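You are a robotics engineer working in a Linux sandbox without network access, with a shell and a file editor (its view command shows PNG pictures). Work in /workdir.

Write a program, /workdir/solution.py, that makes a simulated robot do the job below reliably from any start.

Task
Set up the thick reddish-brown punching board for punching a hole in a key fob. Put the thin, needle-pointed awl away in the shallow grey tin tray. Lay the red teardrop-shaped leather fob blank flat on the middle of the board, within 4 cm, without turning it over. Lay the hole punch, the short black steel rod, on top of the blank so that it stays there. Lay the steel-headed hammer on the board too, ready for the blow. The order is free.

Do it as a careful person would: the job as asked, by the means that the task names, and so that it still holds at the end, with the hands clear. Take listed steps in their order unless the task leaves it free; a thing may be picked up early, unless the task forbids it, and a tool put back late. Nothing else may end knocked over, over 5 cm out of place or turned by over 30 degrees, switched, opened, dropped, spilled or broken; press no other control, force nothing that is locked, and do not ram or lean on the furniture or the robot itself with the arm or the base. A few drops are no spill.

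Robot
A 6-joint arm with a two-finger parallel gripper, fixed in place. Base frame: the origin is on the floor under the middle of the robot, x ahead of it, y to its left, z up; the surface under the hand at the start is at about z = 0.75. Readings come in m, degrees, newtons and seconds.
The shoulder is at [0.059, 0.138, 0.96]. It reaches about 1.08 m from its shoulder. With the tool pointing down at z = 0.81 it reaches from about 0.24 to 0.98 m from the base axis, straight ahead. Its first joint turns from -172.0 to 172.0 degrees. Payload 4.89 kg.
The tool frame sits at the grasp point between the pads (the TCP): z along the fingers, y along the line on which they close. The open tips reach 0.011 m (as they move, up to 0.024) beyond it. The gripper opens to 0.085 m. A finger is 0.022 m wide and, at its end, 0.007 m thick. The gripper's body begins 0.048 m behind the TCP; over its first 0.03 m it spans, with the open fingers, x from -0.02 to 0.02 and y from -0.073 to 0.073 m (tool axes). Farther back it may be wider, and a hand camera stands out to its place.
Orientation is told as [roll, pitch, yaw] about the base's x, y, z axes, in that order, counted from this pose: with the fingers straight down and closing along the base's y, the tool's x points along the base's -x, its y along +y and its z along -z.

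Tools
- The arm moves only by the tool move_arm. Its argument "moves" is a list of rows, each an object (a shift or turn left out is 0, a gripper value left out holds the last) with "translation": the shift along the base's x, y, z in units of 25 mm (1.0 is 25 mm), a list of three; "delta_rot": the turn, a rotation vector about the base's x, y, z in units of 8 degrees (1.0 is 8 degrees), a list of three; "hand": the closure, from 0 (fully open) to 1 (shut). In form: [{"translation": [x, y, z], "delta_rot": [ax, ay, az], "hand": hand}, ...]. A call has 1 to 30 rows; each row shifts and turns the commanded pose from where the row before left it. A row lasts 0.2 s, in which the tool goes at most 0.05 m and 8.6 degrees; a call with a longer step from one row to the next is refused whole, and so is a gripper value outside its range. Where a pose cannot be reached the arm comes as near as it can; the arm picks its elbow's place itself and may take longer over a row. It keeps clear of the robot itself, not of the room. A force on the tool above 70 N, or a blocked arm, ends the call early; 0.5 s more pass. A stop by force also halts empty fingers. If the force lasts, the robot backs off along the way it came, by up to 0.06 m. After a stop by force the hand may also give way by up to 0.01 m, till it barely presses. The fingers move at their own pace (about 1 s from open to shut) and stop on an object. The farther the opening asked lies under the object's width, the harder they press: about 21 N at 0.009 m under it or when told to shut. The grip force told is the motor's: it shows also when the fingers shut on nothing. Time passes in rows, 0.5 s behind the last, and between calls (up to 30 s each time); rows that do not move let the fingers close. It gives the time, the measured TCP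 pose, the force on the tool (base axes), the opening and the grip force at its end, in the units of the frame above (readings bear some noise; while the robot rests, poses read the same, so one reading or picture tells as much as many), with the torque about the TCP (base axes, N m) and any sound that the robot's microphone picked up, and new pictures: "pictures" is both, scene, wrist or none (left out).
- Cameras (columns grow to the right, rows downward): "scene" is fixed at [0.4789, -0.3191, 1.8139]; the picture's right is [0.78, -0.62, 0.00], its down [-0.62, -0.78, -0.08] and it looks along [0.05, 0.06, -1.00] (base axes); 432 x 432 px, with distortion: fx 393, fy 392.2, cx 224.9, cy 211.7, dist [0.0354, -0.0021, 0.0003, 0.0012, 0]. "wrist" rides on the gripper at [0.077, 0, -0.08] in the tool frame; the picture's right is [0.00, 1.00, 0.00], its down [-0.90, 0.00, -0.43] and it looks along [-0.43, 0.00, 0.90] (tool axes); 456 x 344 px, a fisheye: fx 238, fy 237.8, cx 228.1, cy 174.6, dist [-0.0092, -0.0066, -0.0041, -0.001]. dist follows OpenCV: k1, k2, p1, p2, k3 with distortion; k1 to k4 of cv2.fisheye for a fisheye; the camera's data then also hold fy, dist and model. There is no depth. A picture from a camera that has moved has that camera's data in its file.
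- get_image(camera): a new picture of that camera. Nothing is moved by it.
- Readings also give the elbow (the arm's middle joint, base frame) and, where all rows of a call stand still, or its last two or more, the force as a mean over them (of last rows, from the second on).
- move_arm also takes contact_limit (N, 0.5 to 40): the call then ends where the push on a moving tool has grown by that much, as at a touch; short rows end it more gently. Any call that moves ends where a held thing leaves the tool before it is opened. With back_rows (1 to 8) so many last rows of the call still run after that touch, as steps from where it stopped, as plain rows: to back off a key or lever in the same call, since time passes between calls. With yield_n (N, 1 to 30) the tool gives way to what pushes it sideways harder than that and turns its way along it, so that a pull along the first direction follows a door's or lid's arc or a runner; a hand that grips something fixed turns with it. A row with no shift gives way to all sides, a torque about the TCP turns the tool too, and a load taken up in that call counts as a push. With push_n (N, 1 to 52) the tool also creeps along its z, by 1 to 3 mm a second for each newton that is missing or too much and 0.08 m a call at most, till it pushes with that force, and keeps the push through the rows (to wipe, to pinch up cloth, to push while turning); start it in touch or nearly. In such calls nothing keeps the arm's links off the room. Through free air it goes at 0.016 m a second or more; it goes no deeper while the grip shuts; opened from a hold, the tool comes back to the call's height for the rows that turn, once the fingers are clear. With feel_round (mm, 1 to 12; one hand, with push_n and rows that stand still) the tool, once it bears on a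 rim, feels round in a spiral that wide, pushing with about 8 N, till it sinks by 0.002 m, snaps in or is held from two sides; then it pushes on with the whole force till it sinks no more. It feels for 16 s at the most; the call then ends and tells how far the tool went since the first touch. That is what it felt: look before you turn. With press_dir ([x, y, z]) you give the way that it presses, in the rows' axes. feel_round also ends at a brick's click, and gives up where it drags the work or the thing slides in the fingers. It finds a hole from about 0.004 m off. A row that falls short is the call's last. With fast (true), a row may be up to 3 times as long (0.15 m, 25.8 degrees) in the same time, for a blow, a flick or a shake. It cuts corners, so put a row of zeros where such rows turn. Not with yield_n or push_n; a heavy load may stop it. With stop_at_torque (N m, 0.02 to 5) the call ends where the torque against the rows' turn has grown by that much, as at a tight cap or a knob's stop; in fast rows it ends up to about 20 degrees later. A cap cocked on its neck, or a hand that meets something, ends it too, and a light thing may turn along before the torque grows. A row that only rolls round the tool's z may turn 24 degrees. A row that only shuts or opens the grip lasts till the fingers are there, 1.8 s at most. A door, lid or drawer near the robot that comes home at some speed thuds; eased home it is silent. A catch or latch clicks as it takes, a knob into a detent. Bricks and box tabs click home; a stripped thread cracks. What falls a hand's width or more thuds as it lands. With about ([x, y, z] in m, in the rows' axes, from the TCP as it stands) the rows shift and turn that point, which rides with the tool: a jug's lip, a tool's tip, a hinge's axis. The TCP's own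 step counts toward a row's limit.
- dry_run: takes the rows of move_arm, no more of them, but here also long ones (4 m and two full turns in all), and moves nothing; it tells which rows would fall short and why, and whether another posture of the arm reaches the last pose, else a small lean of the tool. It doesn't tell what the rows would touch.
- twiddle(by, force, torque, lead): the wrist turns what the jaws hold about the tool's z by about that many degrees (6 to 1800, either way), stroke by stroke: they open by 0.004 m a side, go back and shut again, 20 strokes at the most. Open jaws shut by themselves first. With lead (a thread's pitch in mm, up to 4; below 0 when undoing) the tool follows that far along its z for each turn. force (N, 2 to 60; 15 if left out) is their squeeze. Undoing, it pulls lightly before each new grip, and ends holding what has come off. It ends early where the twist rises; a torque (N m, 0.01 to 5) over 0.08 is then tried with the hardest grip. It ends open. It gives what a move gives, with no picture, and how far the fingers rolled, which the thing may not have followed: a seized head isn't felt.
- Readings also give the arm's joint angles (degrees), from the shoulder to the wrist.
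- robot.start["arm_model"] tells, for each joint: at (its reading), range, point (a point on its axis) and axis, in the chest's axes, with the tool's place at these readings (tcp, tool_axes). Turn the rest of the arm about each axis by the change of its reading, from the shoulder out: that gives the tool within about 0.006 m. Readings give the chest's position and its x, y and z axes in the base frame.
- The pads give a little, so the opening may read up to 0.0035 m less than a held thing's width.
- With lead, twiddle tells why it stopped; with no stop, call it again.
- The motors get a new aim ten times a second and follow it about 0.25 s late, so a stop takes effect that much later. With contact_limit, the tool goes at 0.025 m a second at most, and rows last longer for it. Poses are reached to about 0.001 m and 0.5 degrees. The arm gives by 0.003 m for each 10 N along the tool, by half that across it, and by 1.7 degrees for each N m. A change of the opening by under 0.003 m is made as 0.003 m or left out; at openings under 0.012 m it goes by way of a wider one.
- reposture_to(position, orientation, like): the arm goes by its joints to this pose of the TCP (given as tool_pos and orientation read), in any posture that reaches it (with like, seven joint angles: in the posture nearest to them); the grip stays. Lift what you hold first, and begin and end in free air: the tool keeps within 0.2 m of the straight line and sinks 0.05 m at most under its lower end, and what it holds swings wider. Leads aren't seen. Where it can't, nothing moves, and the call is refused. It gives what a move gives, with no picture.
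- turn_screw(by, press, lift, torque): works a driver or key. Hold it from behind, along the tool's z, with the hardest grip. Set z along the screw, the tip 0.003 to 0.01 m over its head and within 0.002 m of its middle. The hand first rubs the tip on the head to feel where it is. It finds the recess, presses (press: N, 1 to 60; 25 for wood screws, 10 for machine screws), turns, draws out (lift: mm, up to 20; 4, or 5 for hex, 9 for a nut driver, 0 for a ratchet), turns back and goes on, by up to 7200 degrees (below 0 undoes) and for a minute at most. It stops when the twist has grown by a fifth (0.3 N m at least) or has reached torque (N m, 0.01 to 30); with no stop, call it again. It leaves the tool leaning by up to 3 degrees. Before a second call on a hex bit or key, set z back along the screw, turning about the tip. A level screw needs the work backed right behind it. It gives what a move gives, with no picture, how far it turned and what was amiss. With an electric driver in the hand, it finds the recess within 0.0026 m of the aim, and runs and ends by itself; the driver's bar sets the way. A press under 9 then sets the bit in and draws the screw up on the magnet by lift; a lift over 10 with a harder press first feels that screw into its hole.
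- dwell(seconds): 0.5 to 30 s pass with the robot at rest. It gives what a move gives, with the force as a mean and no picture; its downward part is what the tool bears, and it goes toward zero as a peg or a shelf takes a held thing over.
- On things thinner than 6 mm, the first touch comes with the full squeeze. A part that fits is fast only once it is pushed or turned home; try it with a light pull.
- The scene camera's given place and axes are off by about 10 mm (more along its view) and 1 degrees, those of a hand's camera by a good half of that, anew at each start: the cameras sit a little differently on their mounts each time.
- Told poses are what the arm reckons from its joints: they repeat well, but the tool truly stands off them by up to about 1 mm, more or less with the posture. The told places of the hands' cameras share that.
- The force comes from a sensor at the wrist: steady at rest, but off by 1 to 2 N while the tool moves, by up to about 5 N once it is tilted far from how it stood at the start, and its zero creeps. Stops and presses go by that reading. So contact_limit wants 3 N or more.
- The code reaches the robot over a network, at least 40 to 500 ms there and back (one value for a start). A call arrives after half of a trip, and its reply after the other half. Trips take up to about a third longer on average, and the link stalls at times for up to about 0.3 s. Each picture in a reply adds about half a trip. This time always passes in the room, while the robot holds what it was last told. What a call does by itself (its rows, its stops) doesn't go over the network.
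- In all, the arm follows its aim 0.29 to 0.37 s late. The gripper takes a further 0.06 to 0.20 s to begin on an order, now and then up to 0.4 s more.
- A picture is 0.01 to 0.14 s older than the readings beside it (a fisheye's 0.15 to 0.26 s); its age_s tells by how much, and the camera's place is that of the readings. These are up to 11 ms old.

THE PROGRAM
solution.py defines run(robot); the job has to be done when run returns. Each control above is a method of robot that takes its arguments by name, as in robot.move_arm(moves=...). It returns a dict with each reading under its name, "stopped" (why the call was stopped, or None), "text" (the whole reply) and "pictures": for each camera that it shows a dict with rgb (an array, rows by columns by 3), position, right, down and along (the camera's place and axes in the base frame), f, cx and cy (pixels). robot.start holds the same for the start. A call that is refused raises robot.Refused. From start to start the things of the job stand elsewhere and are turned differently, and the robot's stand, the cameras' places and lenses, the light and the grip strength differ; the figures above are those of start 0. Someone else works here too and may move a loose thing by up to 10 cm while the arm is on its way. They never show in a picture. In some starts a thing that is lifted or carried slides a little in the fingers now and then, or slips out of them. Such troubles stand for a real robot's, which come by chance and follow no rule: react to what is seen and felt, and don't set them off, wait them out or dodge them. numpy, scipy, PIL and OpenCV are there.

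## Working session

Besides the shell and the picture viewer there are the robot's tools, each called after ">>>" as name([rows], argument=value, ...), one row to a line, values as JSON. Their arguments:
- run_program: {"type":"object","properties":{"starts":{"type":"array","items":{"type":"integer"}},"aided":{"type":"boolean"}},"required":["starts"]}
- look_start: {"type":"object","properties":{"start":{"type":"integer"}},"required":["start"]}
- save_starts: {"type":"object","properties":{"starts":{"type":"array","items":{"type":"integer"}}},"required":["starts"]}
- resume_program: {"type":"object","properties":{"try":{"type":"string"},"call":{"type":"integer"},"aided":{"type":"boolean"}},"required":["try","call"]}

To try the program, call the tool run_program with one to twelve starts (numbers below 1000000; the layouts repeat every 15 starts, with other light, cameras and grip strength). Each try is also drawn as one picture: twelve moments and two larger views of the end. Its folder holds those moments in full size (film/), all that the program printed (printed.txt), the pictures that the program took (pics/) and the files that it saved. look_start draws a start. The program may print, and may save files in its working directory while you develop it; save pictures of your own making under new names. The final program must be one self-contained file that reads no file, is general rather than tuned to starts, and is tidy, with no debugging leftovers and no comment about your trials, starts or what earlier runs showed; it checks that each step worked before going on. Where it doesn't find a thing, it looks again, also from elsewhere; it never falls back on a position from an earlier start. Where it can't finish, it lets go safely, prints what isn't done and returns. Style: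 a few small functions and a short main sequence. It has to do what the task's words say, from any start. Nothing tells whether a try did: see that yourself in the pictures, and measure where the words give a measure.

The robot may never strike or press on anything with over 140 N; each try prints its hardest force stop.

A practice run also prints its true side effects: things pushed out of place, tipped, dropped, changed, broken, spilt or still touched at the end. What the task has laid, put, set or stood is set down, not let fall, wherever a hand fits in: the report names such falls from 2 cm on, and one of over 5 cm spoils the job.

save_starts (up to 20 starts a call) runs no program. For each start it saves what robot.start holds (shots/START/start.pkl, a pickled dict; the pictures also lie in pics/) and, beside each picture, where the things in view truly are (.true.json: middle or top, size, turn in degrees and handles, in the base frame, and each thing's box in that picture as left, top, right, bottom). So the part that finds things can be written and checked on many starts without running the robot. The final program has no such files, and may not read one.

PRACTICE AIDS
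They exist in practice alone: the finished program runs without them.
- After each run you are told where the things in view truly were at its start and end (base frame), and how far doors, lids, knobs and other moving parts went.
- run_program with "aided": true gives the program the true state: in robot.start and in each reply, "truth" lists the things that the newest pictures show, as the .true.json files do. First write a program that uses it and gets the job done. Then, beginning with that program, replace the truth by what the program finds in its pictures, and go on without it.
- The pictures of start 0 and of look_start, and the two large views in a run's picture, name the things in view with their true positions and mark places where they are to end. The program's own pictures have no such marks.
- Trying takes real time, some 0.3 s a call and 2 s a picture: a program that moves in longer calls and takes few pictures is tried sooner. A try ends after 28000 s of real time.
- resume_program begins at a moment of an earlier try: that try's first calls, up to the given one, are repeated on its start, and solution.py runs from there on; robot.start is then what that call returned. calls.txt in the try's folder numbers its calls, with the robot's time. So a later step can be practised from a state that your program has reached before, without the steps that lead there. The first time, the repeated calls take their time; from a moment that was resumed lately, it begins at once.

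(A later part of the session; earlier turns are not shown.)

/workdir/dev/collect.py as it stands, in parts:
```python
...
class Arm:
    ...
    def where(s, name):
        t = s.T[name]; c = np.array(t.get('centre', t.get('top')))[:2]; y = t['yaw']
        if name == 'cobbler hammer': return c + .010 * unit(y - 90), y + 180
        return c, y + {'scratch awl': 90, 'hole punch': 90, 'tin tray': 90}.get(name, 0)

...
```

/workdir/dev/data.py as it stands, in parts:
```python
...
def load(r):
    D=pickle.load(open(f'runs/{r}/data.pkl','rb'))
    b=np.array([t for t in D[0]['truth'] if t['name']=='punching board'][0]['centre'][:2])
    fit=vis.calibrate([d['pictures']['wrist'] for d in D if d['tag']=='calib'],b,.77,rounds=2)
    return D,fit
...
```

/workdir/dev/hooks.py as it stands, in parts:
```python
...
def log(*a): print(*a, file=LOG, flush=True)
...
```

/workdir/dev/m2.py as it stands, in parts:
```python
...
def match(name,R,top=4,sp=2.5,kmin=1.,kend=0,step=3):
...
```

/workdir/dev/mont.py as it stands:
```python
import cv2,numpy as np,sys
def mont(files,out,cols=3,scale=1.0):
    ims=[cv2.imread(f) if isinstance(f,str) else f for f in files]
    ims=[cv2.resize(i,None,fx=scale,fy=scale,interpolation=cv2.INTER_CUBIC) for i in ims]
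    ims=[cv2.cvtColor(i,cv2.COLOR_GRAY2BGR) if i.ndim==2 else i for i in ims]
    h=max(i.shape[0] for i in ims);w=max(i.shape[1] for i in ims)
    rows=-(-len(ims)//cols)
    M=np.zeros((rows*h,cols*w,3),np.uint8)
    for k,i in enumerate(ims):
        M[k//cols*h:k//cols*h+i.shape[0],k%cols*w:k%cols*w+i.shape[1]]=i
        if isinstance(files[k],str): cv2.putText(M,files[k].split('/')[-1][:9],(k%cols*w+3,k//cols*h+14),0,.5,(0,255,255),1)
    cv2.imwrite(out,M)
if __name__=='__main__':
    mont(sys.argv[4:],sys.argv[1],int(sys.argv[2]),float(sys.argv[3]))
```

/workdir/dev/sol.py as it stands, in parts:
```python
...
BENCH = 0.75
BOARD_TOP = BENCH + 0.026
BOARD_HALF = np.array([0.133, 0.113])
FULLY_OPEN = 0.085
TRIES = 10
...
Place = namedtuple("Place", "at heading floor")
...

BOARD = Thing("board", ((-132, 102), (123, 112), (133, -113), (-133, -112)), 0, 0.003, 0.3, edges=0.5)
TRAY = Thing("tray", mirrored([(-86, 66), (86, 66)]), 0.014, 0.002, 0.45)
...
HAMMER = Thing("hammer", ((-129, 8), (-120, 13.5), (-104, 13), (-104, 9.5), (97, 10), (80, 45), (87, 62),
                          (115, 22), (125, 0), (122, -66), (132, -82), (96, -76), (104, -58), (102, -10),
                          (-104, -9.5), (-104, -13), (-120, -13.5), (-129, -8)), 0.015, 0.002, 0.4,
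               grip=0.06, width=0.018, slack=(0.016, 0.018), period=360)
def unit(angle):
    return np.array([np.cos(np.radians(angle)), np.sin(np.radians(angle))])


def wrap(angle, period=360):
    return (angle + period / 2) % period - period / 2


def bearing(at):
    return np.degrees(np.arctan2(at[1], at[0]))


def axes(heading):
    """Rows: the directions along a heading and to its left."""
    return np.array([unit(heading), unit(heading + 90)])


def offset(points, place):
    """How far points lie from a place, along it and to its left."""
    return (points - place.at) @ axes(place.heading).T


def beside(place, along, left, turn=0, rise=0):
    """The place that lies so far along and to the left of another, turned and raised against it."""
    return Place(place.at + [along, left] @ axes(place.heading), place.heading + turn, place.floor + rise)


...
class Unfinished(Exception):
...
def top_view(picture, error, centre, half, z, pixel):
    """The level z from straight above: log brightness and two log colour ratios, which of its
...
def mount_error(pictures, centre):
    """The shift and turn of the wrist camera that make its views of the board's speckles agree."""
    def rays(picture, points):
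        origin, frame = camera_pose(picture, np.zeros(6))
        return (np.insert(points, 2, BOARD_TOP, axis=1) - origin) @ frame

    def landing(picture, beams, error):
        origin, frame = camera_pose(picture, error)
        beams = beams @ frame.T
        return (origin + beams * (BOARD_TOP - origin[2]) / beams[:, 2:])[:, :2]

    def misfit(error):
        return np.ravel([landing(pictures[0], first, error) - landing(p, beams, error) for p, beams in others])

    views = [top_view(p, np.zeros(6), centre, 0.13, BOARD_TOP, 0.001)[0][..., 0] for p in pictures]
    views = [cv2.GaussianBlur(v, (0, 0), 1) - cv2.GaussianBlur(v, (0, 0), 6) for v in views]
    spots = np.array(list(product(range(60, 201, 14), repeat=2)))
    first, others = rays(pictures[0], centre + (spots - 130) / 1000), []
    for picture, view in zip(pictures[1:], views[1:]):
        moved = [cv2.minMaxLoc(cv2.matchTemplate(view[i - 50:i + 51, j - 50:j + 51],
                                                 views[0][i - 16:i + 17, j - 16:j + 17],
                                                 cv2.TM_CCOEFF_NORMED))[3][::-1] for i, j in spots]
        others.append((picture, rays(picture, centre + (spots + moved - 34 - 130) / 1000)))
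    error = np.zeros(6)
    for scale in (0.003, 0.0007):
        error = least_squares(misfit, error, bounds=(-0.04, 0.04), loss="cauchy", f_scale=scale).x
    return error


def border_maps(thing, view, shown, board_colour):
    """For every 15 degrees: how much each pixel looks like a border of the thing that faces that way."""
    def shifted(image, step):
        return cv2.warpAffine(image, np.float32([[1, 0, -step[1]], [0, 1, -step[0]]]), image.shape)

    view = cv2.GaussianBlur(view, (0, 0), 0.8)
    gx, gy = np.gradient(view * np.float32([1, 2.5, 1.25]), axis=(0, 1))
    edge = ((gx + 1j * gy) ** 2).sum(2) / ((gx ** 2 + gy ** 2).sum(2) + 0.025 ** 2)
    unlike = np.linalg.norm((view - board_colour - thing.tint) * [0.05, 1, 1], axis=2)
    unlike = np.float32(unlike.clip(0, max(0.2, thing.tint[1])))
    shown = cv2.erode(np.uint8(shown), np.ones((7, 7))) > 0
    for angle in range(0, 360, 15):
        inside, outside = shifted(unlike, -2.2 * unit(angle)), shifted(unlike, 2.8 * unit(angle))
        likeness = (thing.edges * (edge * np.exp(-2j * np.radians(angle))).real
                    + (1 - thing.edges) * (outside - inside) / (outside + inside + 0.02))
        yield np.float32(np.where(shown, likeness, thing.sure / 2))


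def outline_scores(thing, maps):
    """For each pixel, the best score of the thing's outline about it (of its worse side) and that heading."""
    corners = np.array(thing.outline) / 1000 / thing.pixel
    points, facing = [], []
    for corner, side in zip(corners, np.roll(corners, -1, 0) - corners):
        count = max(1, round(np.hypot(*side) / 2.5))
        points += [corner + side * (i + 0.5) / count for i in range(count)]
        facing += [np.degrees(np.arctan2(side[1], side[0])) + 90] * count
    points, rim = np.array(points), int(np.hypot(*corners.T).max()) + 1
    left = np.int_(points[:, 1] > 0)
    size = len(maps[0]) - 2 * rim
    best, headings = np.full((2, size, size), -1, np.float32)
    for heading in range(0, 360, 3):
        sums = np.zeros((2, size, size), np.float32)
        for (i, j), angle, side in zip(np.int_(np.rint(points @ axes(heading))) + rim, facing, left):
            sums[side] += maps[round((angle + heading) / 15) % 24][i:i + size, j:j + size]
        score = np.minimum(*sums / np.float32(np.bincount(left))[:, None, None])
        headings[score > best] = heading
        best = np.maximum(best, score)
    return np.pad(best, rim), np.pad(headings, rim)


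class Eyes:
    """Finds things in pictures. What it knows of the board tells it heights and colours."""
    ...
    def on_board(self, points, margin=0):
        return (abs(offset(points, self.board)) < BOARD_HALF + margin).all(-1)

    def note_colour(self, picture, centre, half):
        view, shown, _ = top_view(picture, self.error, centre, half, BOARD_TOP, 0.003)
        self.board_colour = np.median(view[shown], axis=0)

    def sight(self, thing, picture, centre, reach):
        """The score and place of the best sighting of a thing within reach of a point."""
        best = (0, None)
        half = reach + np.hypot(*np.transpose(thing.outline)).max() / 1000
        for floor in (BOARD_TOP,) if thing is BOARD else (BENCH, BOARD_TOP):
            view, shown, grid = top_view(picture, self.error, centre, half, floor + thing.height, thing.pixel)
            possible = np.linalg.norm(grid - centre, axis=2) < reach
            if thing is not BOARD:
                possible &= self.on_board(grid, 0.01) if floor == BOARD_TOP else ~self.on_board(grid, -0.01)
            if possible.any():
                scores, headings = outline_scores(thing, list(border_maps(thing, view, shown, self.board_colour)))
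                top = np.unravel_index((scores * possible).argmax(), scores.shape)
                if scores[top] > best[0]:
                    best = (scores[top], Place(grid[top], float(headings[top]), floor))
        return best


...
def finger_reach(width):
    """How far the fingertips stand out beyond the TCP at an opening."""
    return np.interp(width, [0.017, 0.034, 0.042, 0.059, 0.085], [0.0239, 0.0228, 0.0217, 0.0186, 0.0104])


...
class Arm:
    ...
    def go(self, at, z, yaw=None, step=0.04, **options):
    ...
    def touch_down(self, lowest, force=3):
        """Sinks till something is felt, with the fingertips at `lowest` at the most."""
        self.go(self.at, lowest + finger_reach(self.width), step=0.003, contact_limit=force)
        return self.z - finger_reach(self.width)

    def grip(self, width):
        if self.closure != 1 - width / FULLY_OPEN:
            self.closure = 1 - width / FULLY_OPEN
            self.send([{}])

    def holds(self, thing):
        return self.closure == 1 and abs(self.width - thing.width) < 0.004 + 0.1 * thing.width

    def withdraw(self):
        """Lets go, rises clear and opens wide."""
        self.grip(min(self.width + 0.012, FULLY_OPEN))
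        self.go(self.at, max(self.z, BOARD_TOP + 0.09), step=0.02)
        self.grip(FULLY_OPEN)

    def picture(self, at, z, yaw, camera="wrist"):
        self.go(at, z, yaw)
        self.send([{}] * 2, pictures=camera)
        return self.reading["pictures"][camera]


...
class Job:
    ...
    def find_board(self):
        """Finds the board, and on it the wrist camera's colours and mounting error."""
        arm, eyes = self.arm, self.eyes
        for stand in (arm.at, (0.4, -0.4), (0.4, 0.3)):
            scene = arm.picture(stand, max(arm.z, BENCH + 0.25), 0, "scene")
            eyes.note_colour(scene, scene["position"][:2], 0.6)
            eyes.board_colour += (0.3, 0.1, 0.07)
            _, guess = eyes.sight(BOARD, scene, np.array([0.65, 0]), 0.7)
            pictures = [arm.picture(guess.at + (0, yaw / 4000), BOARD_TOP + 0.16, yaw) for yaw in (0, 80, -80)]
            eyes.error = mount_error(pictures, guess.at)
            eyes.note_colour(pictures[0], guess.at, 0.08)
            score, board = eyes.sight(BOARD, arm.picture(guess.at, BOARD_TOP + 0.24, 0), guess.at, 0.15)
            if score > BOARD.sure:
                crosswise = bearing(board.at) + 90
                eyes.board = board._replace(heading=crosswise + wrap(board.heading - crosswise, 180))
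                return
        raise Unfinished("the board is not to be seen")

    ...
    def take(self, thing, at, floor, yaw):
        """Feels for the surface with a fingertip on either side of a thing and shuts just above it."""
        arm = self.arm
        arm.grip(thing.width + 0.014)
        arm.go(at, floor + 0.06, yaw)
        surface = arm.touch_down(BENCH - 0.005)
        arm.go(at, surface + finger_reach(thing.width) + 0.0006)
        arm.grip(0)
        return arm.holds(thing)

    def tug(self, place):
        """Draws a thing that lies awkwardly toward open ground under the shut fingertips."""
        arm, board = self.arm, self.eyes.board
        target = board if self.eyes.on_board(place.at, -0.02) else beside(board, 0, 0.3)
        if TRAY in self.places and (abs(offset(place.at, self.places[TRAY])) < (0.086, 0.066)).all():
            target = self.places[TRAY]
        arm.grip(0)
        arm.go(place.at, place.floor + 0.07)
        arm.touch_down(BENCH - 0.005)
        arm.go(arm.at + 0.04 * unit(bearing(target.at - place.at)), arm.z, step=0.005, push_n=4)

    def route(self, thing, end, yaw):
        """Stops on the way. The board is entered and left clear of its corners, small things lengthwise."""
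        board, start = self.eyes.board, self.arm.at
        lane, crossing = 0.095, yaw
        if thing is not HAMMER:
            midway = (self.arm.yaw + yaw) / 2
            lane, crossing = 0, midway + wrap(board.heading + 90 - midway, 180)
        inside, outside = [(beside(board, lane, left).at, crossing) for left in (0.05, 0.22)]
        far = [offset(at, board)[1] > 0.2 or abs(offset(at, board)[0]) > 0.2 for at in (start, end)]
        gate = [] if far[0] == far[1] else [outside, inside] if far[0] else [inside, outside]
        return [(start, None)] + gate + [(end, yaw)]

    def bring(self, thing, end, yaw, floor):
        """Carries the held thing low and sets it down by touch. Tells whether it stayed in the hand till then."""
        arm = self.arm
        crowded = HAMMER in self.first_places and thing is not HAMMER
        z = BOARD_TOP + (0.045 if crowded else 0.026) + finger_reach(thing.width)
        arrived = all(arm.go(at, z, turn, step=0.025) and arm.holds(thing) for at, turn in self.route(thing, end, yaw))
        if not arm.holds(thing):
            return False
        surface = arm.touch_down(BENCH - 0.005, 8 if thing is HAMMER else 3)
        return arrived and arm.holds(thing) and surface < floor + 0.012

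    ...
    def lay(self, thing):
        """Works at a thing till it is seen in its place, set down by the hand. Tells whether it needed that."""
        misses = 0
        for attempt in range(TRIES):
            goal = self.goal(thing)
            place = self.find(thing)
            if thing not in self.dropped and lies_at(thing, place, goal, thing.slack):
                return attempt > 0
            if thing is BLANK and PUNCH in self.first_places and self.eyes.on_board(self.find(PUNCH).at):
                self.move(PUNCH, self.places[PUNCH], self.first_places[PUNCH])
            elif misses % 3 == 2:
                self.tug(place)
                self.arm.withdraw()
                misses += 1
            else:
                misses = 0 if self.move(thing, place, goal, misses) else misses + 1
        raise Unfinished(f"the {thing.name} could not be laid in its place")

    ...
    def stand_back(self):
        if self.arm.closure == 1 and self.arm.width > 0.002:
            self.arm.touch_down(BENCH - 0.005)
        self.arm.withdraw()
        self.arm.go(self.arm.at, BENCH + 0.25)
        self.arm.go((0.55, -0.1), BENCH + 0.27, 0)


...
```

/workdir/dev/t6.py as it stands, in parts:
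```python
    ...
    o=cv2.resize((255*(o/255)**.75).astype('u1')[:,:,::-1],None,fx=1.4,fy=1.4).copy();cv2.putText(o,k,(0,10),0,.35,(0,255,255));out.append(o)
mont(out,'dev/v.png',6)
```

```bash
cd /workdir && cat > dev/ev3.py <<'EOF'
import sys,pickle,glob,time,json;sys.path.insert(0,'dev')
import numpy as np, cv2
import sol as S
from mont import mont
from multiprocessing import Pool
cv2.setNumThreads(1)
def scene(s):
    st=pickle.load(open(f'shots/{s}/start.pkl','rb'));p=st['pictures']['scene']
    T=json.load(open(glob.glob(f'shots/{s}/**/*scene.true.json',recursive=True)[0]))
    T=T['things'] if isinstance(T,dict) else T
    b=np.array([t for t in T if t['name']=='punching board'][0]['centre'][:2])
    e=S.Eyes()
    view,shown,grid=S.top_view(p,e.error,np.array([.6,-.2]),.8,.776,.003)
    d=np.linalg.norm(grid-b,axis=2); near=d<.06
    grey=np.median(view[shown],0); col=np.median(view[near],0)
    out=[]
    sc,h=S.outline_scores(S.BOARD,list(S.border_maps(S.BOARD._replace(edges=1),view,shown,grey)))
    red=(view-grey)@[0,1,-.5]
    R=cv2.blur(np.float32((red.clip(0,.06)/.06)*shown),(60,60))
    un=np.linalg.norm((cv2.GaussianBlur(view,(0,0),1)-grey-(.3,.1,.06))*[.05,1,1],axis=2)
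    U=cv2.blur(np.float32((1-un/.1).clip(0)*shown),(60,60))
    for m in (sc,R,U,sc*R,sc*U):
        i=np.unravel_index(m.argmax(),m.shape)
        out+=[d[i],m[d>.09].max()/m[near].max()]
    return out,np.r_[col-grey],cv2.resize(np.hstack([R,U]).clip(0,1)*255,(300,150)).astype('u1')
with Pool(2) as P: res=P.map(scene,range(55))
O=np.array([r[0] for r in res])
for k,n in enumerate(('edge','red','like','edge*red','edge*like')): print(n,'dist',np.round(np.percentile(O[:,2*k],[50,90,100]),3),'ratio',np.round(np.percentile(O[:,2*k+1],[50,90,100]),2))
print(np.round(np.percentile([r[1] for r in res],[0,50,100],axis=0),2))
EOF
python dev/ev3.py
```

```text
edge dist [0.015 0.024 0.034] ratio [0.76 0.91 0.99]
red dist [0.042 0.057 0.061] ratio [0.93 0.94 0.97]
like dist [0.035 0.065 0.103] ratio [0.94 1.   1.03]
edge*red dist [0.015 0.024 0.034] ratio [0.45 0.6  0.92]
edge*like dist [0.015 0.024 0.034] ratio [0.43 0.54 0.63]
[[0.04 0.07 0.01]
 [0.34 0.09 0.06]
 [0.52 0.13 0.09]]
```

```bash
cd /workdir && python - <<'EOF'
s=open('dev/sol.py').read()
def rep(a,b):
    global s
    assert s.count(a)==1,(a,s.count(a)); s=s.replace(a,b)
rep("0, 0.003, 0.3, edges=0.5)","0, 0.003, 0.2)")
rep('''def border_maps(thing, view, shown, board_colour):''','''def unlikeness(view, colour):
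    return np.float32(np.linalg.norm((cv2.GaussianBlur(view, (0, 0), 0.8) - colour) * [0.05, 1, 1], axis=2))


def border_maps(thing, view, shown, unlike):''')
rep('''    view = cv2.GaussianBlur(view, (0, 0), 0.8)
    gx, gy = np.gradient(view * np.float32([1, 2.5, 1.25]), axis=(0, 1))''','''    gx, gy = np.gradient(cv2.GaussianBlur(view, (0, 0), 0.8) * np.float32([1, 2.5, 1.25]), axis=(0, 1))''')
rep('''    unlike = np.linalg.norm((view - board_colour - thing.tint) * [0.05, 1, 1], axis=2)
    unlike = np.float32(unlike.clip(0, max(0.2, thing.tint[1])))''','''    unlike = unlike.clip(0, max(0.2, thing.tint[1]))''')
rep('''                scores, headings = outline_scores(thing, list(border_maps(thing, view, shown, self.board_colour)))
''','''                unlike = unlikeness(view, self.board_colour + thing.tint)
                scores, headings = outline_scores(thing, list(border_maps(thing, view, shown, unlike)))
                if thing is BOARD:
                    scores *= cv2.blur(np.where(shown, 1 - unlike / 0.1, 0.5).clip(0), (60, 60))
''')
rep('''            eyes.board_colour += (0.3, 0.1, 0.07)
''','''            eyes.board_colour += BOARD_TINT
''')
rep('''            pictures = [arm.picture(guess.at + (0, yaw / 4000), BOARD_TOP + 0.16, yaw) for yaw in (0, 80, -80)]
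            eyes.error = mount_error(pictures, guess.at)
            eyes.note_colour(pictures[0], guess.at, 0.08)
            score, board = eyes.sight(BOARD, arm.picture(guess.at, BOARD_TOP + 0.24, 0), guess.at, 0.15)
            if score > BOARD.sure:
''','''            above = arm.picture(guess.at, BOARD_TOP + 0.24, 0)
            eyes.note_colour(above, guess.at, 0.06)
            score, board = eyes.sight(BOARD, above, guess.at, 0.12)
            if score > BOARD.sure:
                pictures = [arm.picture(board.at + (0, yaw / 4000), BOARD_TOP + 0.16, yaw) for yaw in (80, 0, -80)]
                eyes.error = mount_error(pictures, board.at)
                eyes.note_colour(pictures[1], board.at, 0.08)
                _, board = eyes.sight(BOARD, above, board.at, 0.04)
''')
rep('''FULLY_OPEN = 0.085''','''BOARD_TINT = (0.3, 0.1, 0.06)  # against a picture's middle colour
FULLY_OPEN = 0.085''')
rep("landing(pictures[0], first, error)","landing(pictures[1], first, error)")
rep("first, others = rays(pictures[0], centre","first, others = rays(pictures[1], centre")
rep("zip(pictures[1:], views[1:])","zip(pictures[::2], views[::2])")
rep("views[0][i - 16","views[1][i - 16")
rep('''return self.closure == 1 and abs(self.width - thing.width) < 0.004 + 0.1 * thing.width''','''return abs(self.width - thing.width) < 0.005''')
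rep('''        arm.go(at, surface + finger_reach(thing.width) + 0.0006)
        arm.grip(0)''','''        arm.go(at, surface + finger_reach(thing.width) + (0.0006 if thing.height > 0.005 else -0.0007))
        arm.grip(max(thing.width - 0.012, 0))''')
rep('''a thing and shuts just above it."""''','''a thing and shuts there.
        For a thin thing the tips stay in touch with the surface, or they would climb over it."""''')
a=s.index("    def tug(self");b=s.index("    def route(self")
s=s[:a]+'''    def shove(self, thing, place):
        """Pushes a thing that lies awkwardly toward open ground with the shut fingertips."""
        arm, board = self.arm, self.eyes.board
        target = board if self.eyes.on_board(place.at, -0.02) else beside(board, 0, 0.35)
        way = bearing(target.at - place.at)
        behind = 0.016 + (np.array(thing.outline) @ unit(place.heading - way + 180) / 1000).max()
        arm.grip(0)
        arm.go(place.at - behind * unit(way), BOARD_TOP + 0.07, wrap(way + 30, 180) - 30)
        arm.touch_down(BENCH - 0.005)
        arm.go(arm.at + 0.06 * unit(way), arm.z, step=0.003, push_n=2)
        arm.withdraw()

'''+s[b:]
rep('''            elif misses % 3 == 2:
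                self.tug(place)
                self.arm.withdraw()
''','''            elif misses % 3 == 2 and thing is not HAMMER and self.clear_of_tray(place):
                self.shove(thing, place)
''')
rep('''    def shove(self''','''    def clear_of_tray(self, place):
        return TRAY not in self.places or (abs(offset(place.at, self.places[TRAY])) > (0.14, 0.12)).any()

    def shove(self''')
rep('''        crowded = HAMMER in self.first_places and thing is not HAMMER
        z = BOARD_TOP + (0.045 if crowded else 0.026) + finger_reach(thing.width)
''','''        z = BOARD_TOP + (0.042 if HAMMER in self.first_places else 0.021) + finger_reach(thing.width)
        arm.go(arm.at, arm.z + 0.008, step=0.004, contact_limit=20)
''')
rep("if self.arm.closure == 1 and self.arm.width > 0.002:","if self.arm.reading[\"grip_force\"] > 5 and self.arm.width > 0.002:")
open('dev/sol.py','w').write(s)
h=open('dev/hooks.py').read().replace("'tug'","'shove'")
open('dev/hooks.py','w').write(h)
EOF
cat > dev/show.py <<'EOF'
"""show.py run idx|clock... : overlays of logged sightings"""
import sys,pickle;sys.path.insert(0,'dev')
import numpy as np,cv2,sol as S
from mont import mont
def draw(d,size=330,half=None):
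    th=getattr(S,d['name'].upper()); p=S.Place(*d['place'])
    half=half or max(.09,np.abs(th.outline).max()/1000*1.3); px=2*half/size
    v,shown,g=S.top_view(d['picture'],d['error'],p.at,half,p.floor+th.height,px)
    l,rg,gb=np.moveaxis(v,2,0); G=l-(rg-gb)/3
    o=((np.exp(np.dstack([G-gb,G,G+rg]))-12).clip(0,255)*(.5+.5*shown[...,None])).astype('u1').copy()
    q=np.array(th.outline)/1000@S.axes(p.heading)/px+len(o)//2
    cv2.polylines(o,[np.rint(q[:,::-1]*8).astype('i4')],True,(0,255,0),1,cv2.LINE_AA,3)
    cv2.putText(o,f"{d['picture'].get('clock')} {d['name']} {d['score']:.2f}",(2,14),0,.5,(0,255,255),1)
    return o
if __name__=='__main__':
    ims=[]
    for a in sys.argv[1:]:
        r,*ts=a.split(':'); D=pickle.load(open(f'runs/{r}/data.pkl','rb'))
        ims+=[draw(d) for d in D if d['reach']<.19 and (str(d['picture'].get('clock')) in ts or d['name'] in ts)]
    mont(ims,'dev/v.png',min(4,len(ims)),1)
EOF
python dev/show.py 007_start22:hammer 007_start16:hammer
```

```text
(no output)
```

View /workdir/dev/v.png

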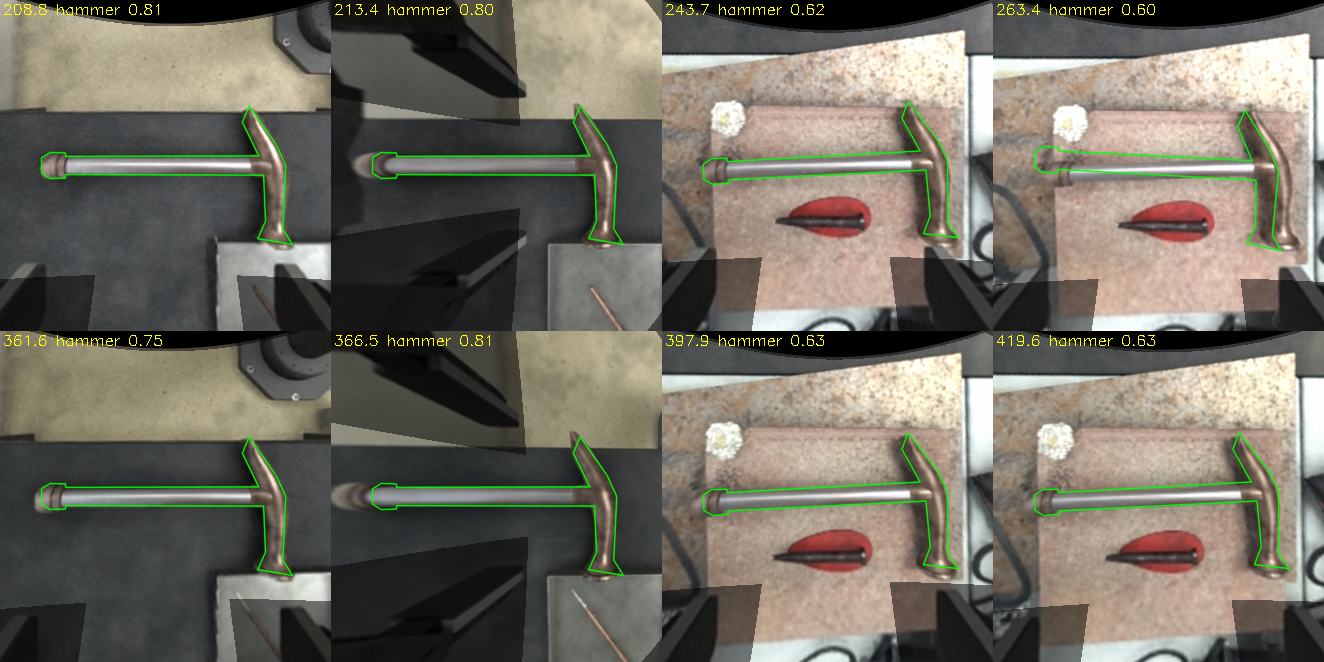

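```bash
cd /workdir && sed -i 's/for heading in range(0, 360, 3):/for heading in range(0, 360, 2):/; s/(122, -66), (132, -82), (96, -76), (104, -58)/(123, -64), (131, -84), (97, -82), (104, -60)/' dev/sol.py && cat dev/sol.py dev/hooks.py > solution.py && cat > dev/stats.py <<'EOF'
import sys,re,glob,numpy as np,collections
R=collections.defaultdict(list)
for pat in sys.argv[1:]:
  for f in sorted(glob.glob(f'runs/{pat}*/log.txt')):
    for l in open(f):
        m=re.match(r'SIGHT (\S+) (\w+) reach (\S+) score (\S+) .*err (\S+) (\S+) ang (\S+)',l)
        if m:
            t,n,reach,s,a,b,g=m.groups(); a,b,g,s=map(float,(a,b,g,s))
            if n=='awl': a=abs(a)-14
            R[n,reach,np.hypot(a,b)<40].append((s,abs(a),abs(b),abs((g+90)%180-90),f.split('/')[1][9:]+':'+t))
for k in sorted(R):
    v=R[k]; A=np.array([x[:4] for x in v])
    if k[2]: print(k[:2],len(v),'true score',np.round(np.percentile(A[:,0],[0,10,50]),2),min(v)[4],'along',A[:,1].max(),v[A[:,1].argmax()][4],'across',A[:,2].max(),v[A[:,2].argmax()][4],'ang',A[:,3].max())
    else: print(k[:2],len(v),'   FALSE',np.round(np.percentile(A[:,0],[50,90,100]),2),max(v)[4])
EOF
```

```text
(no output)
```

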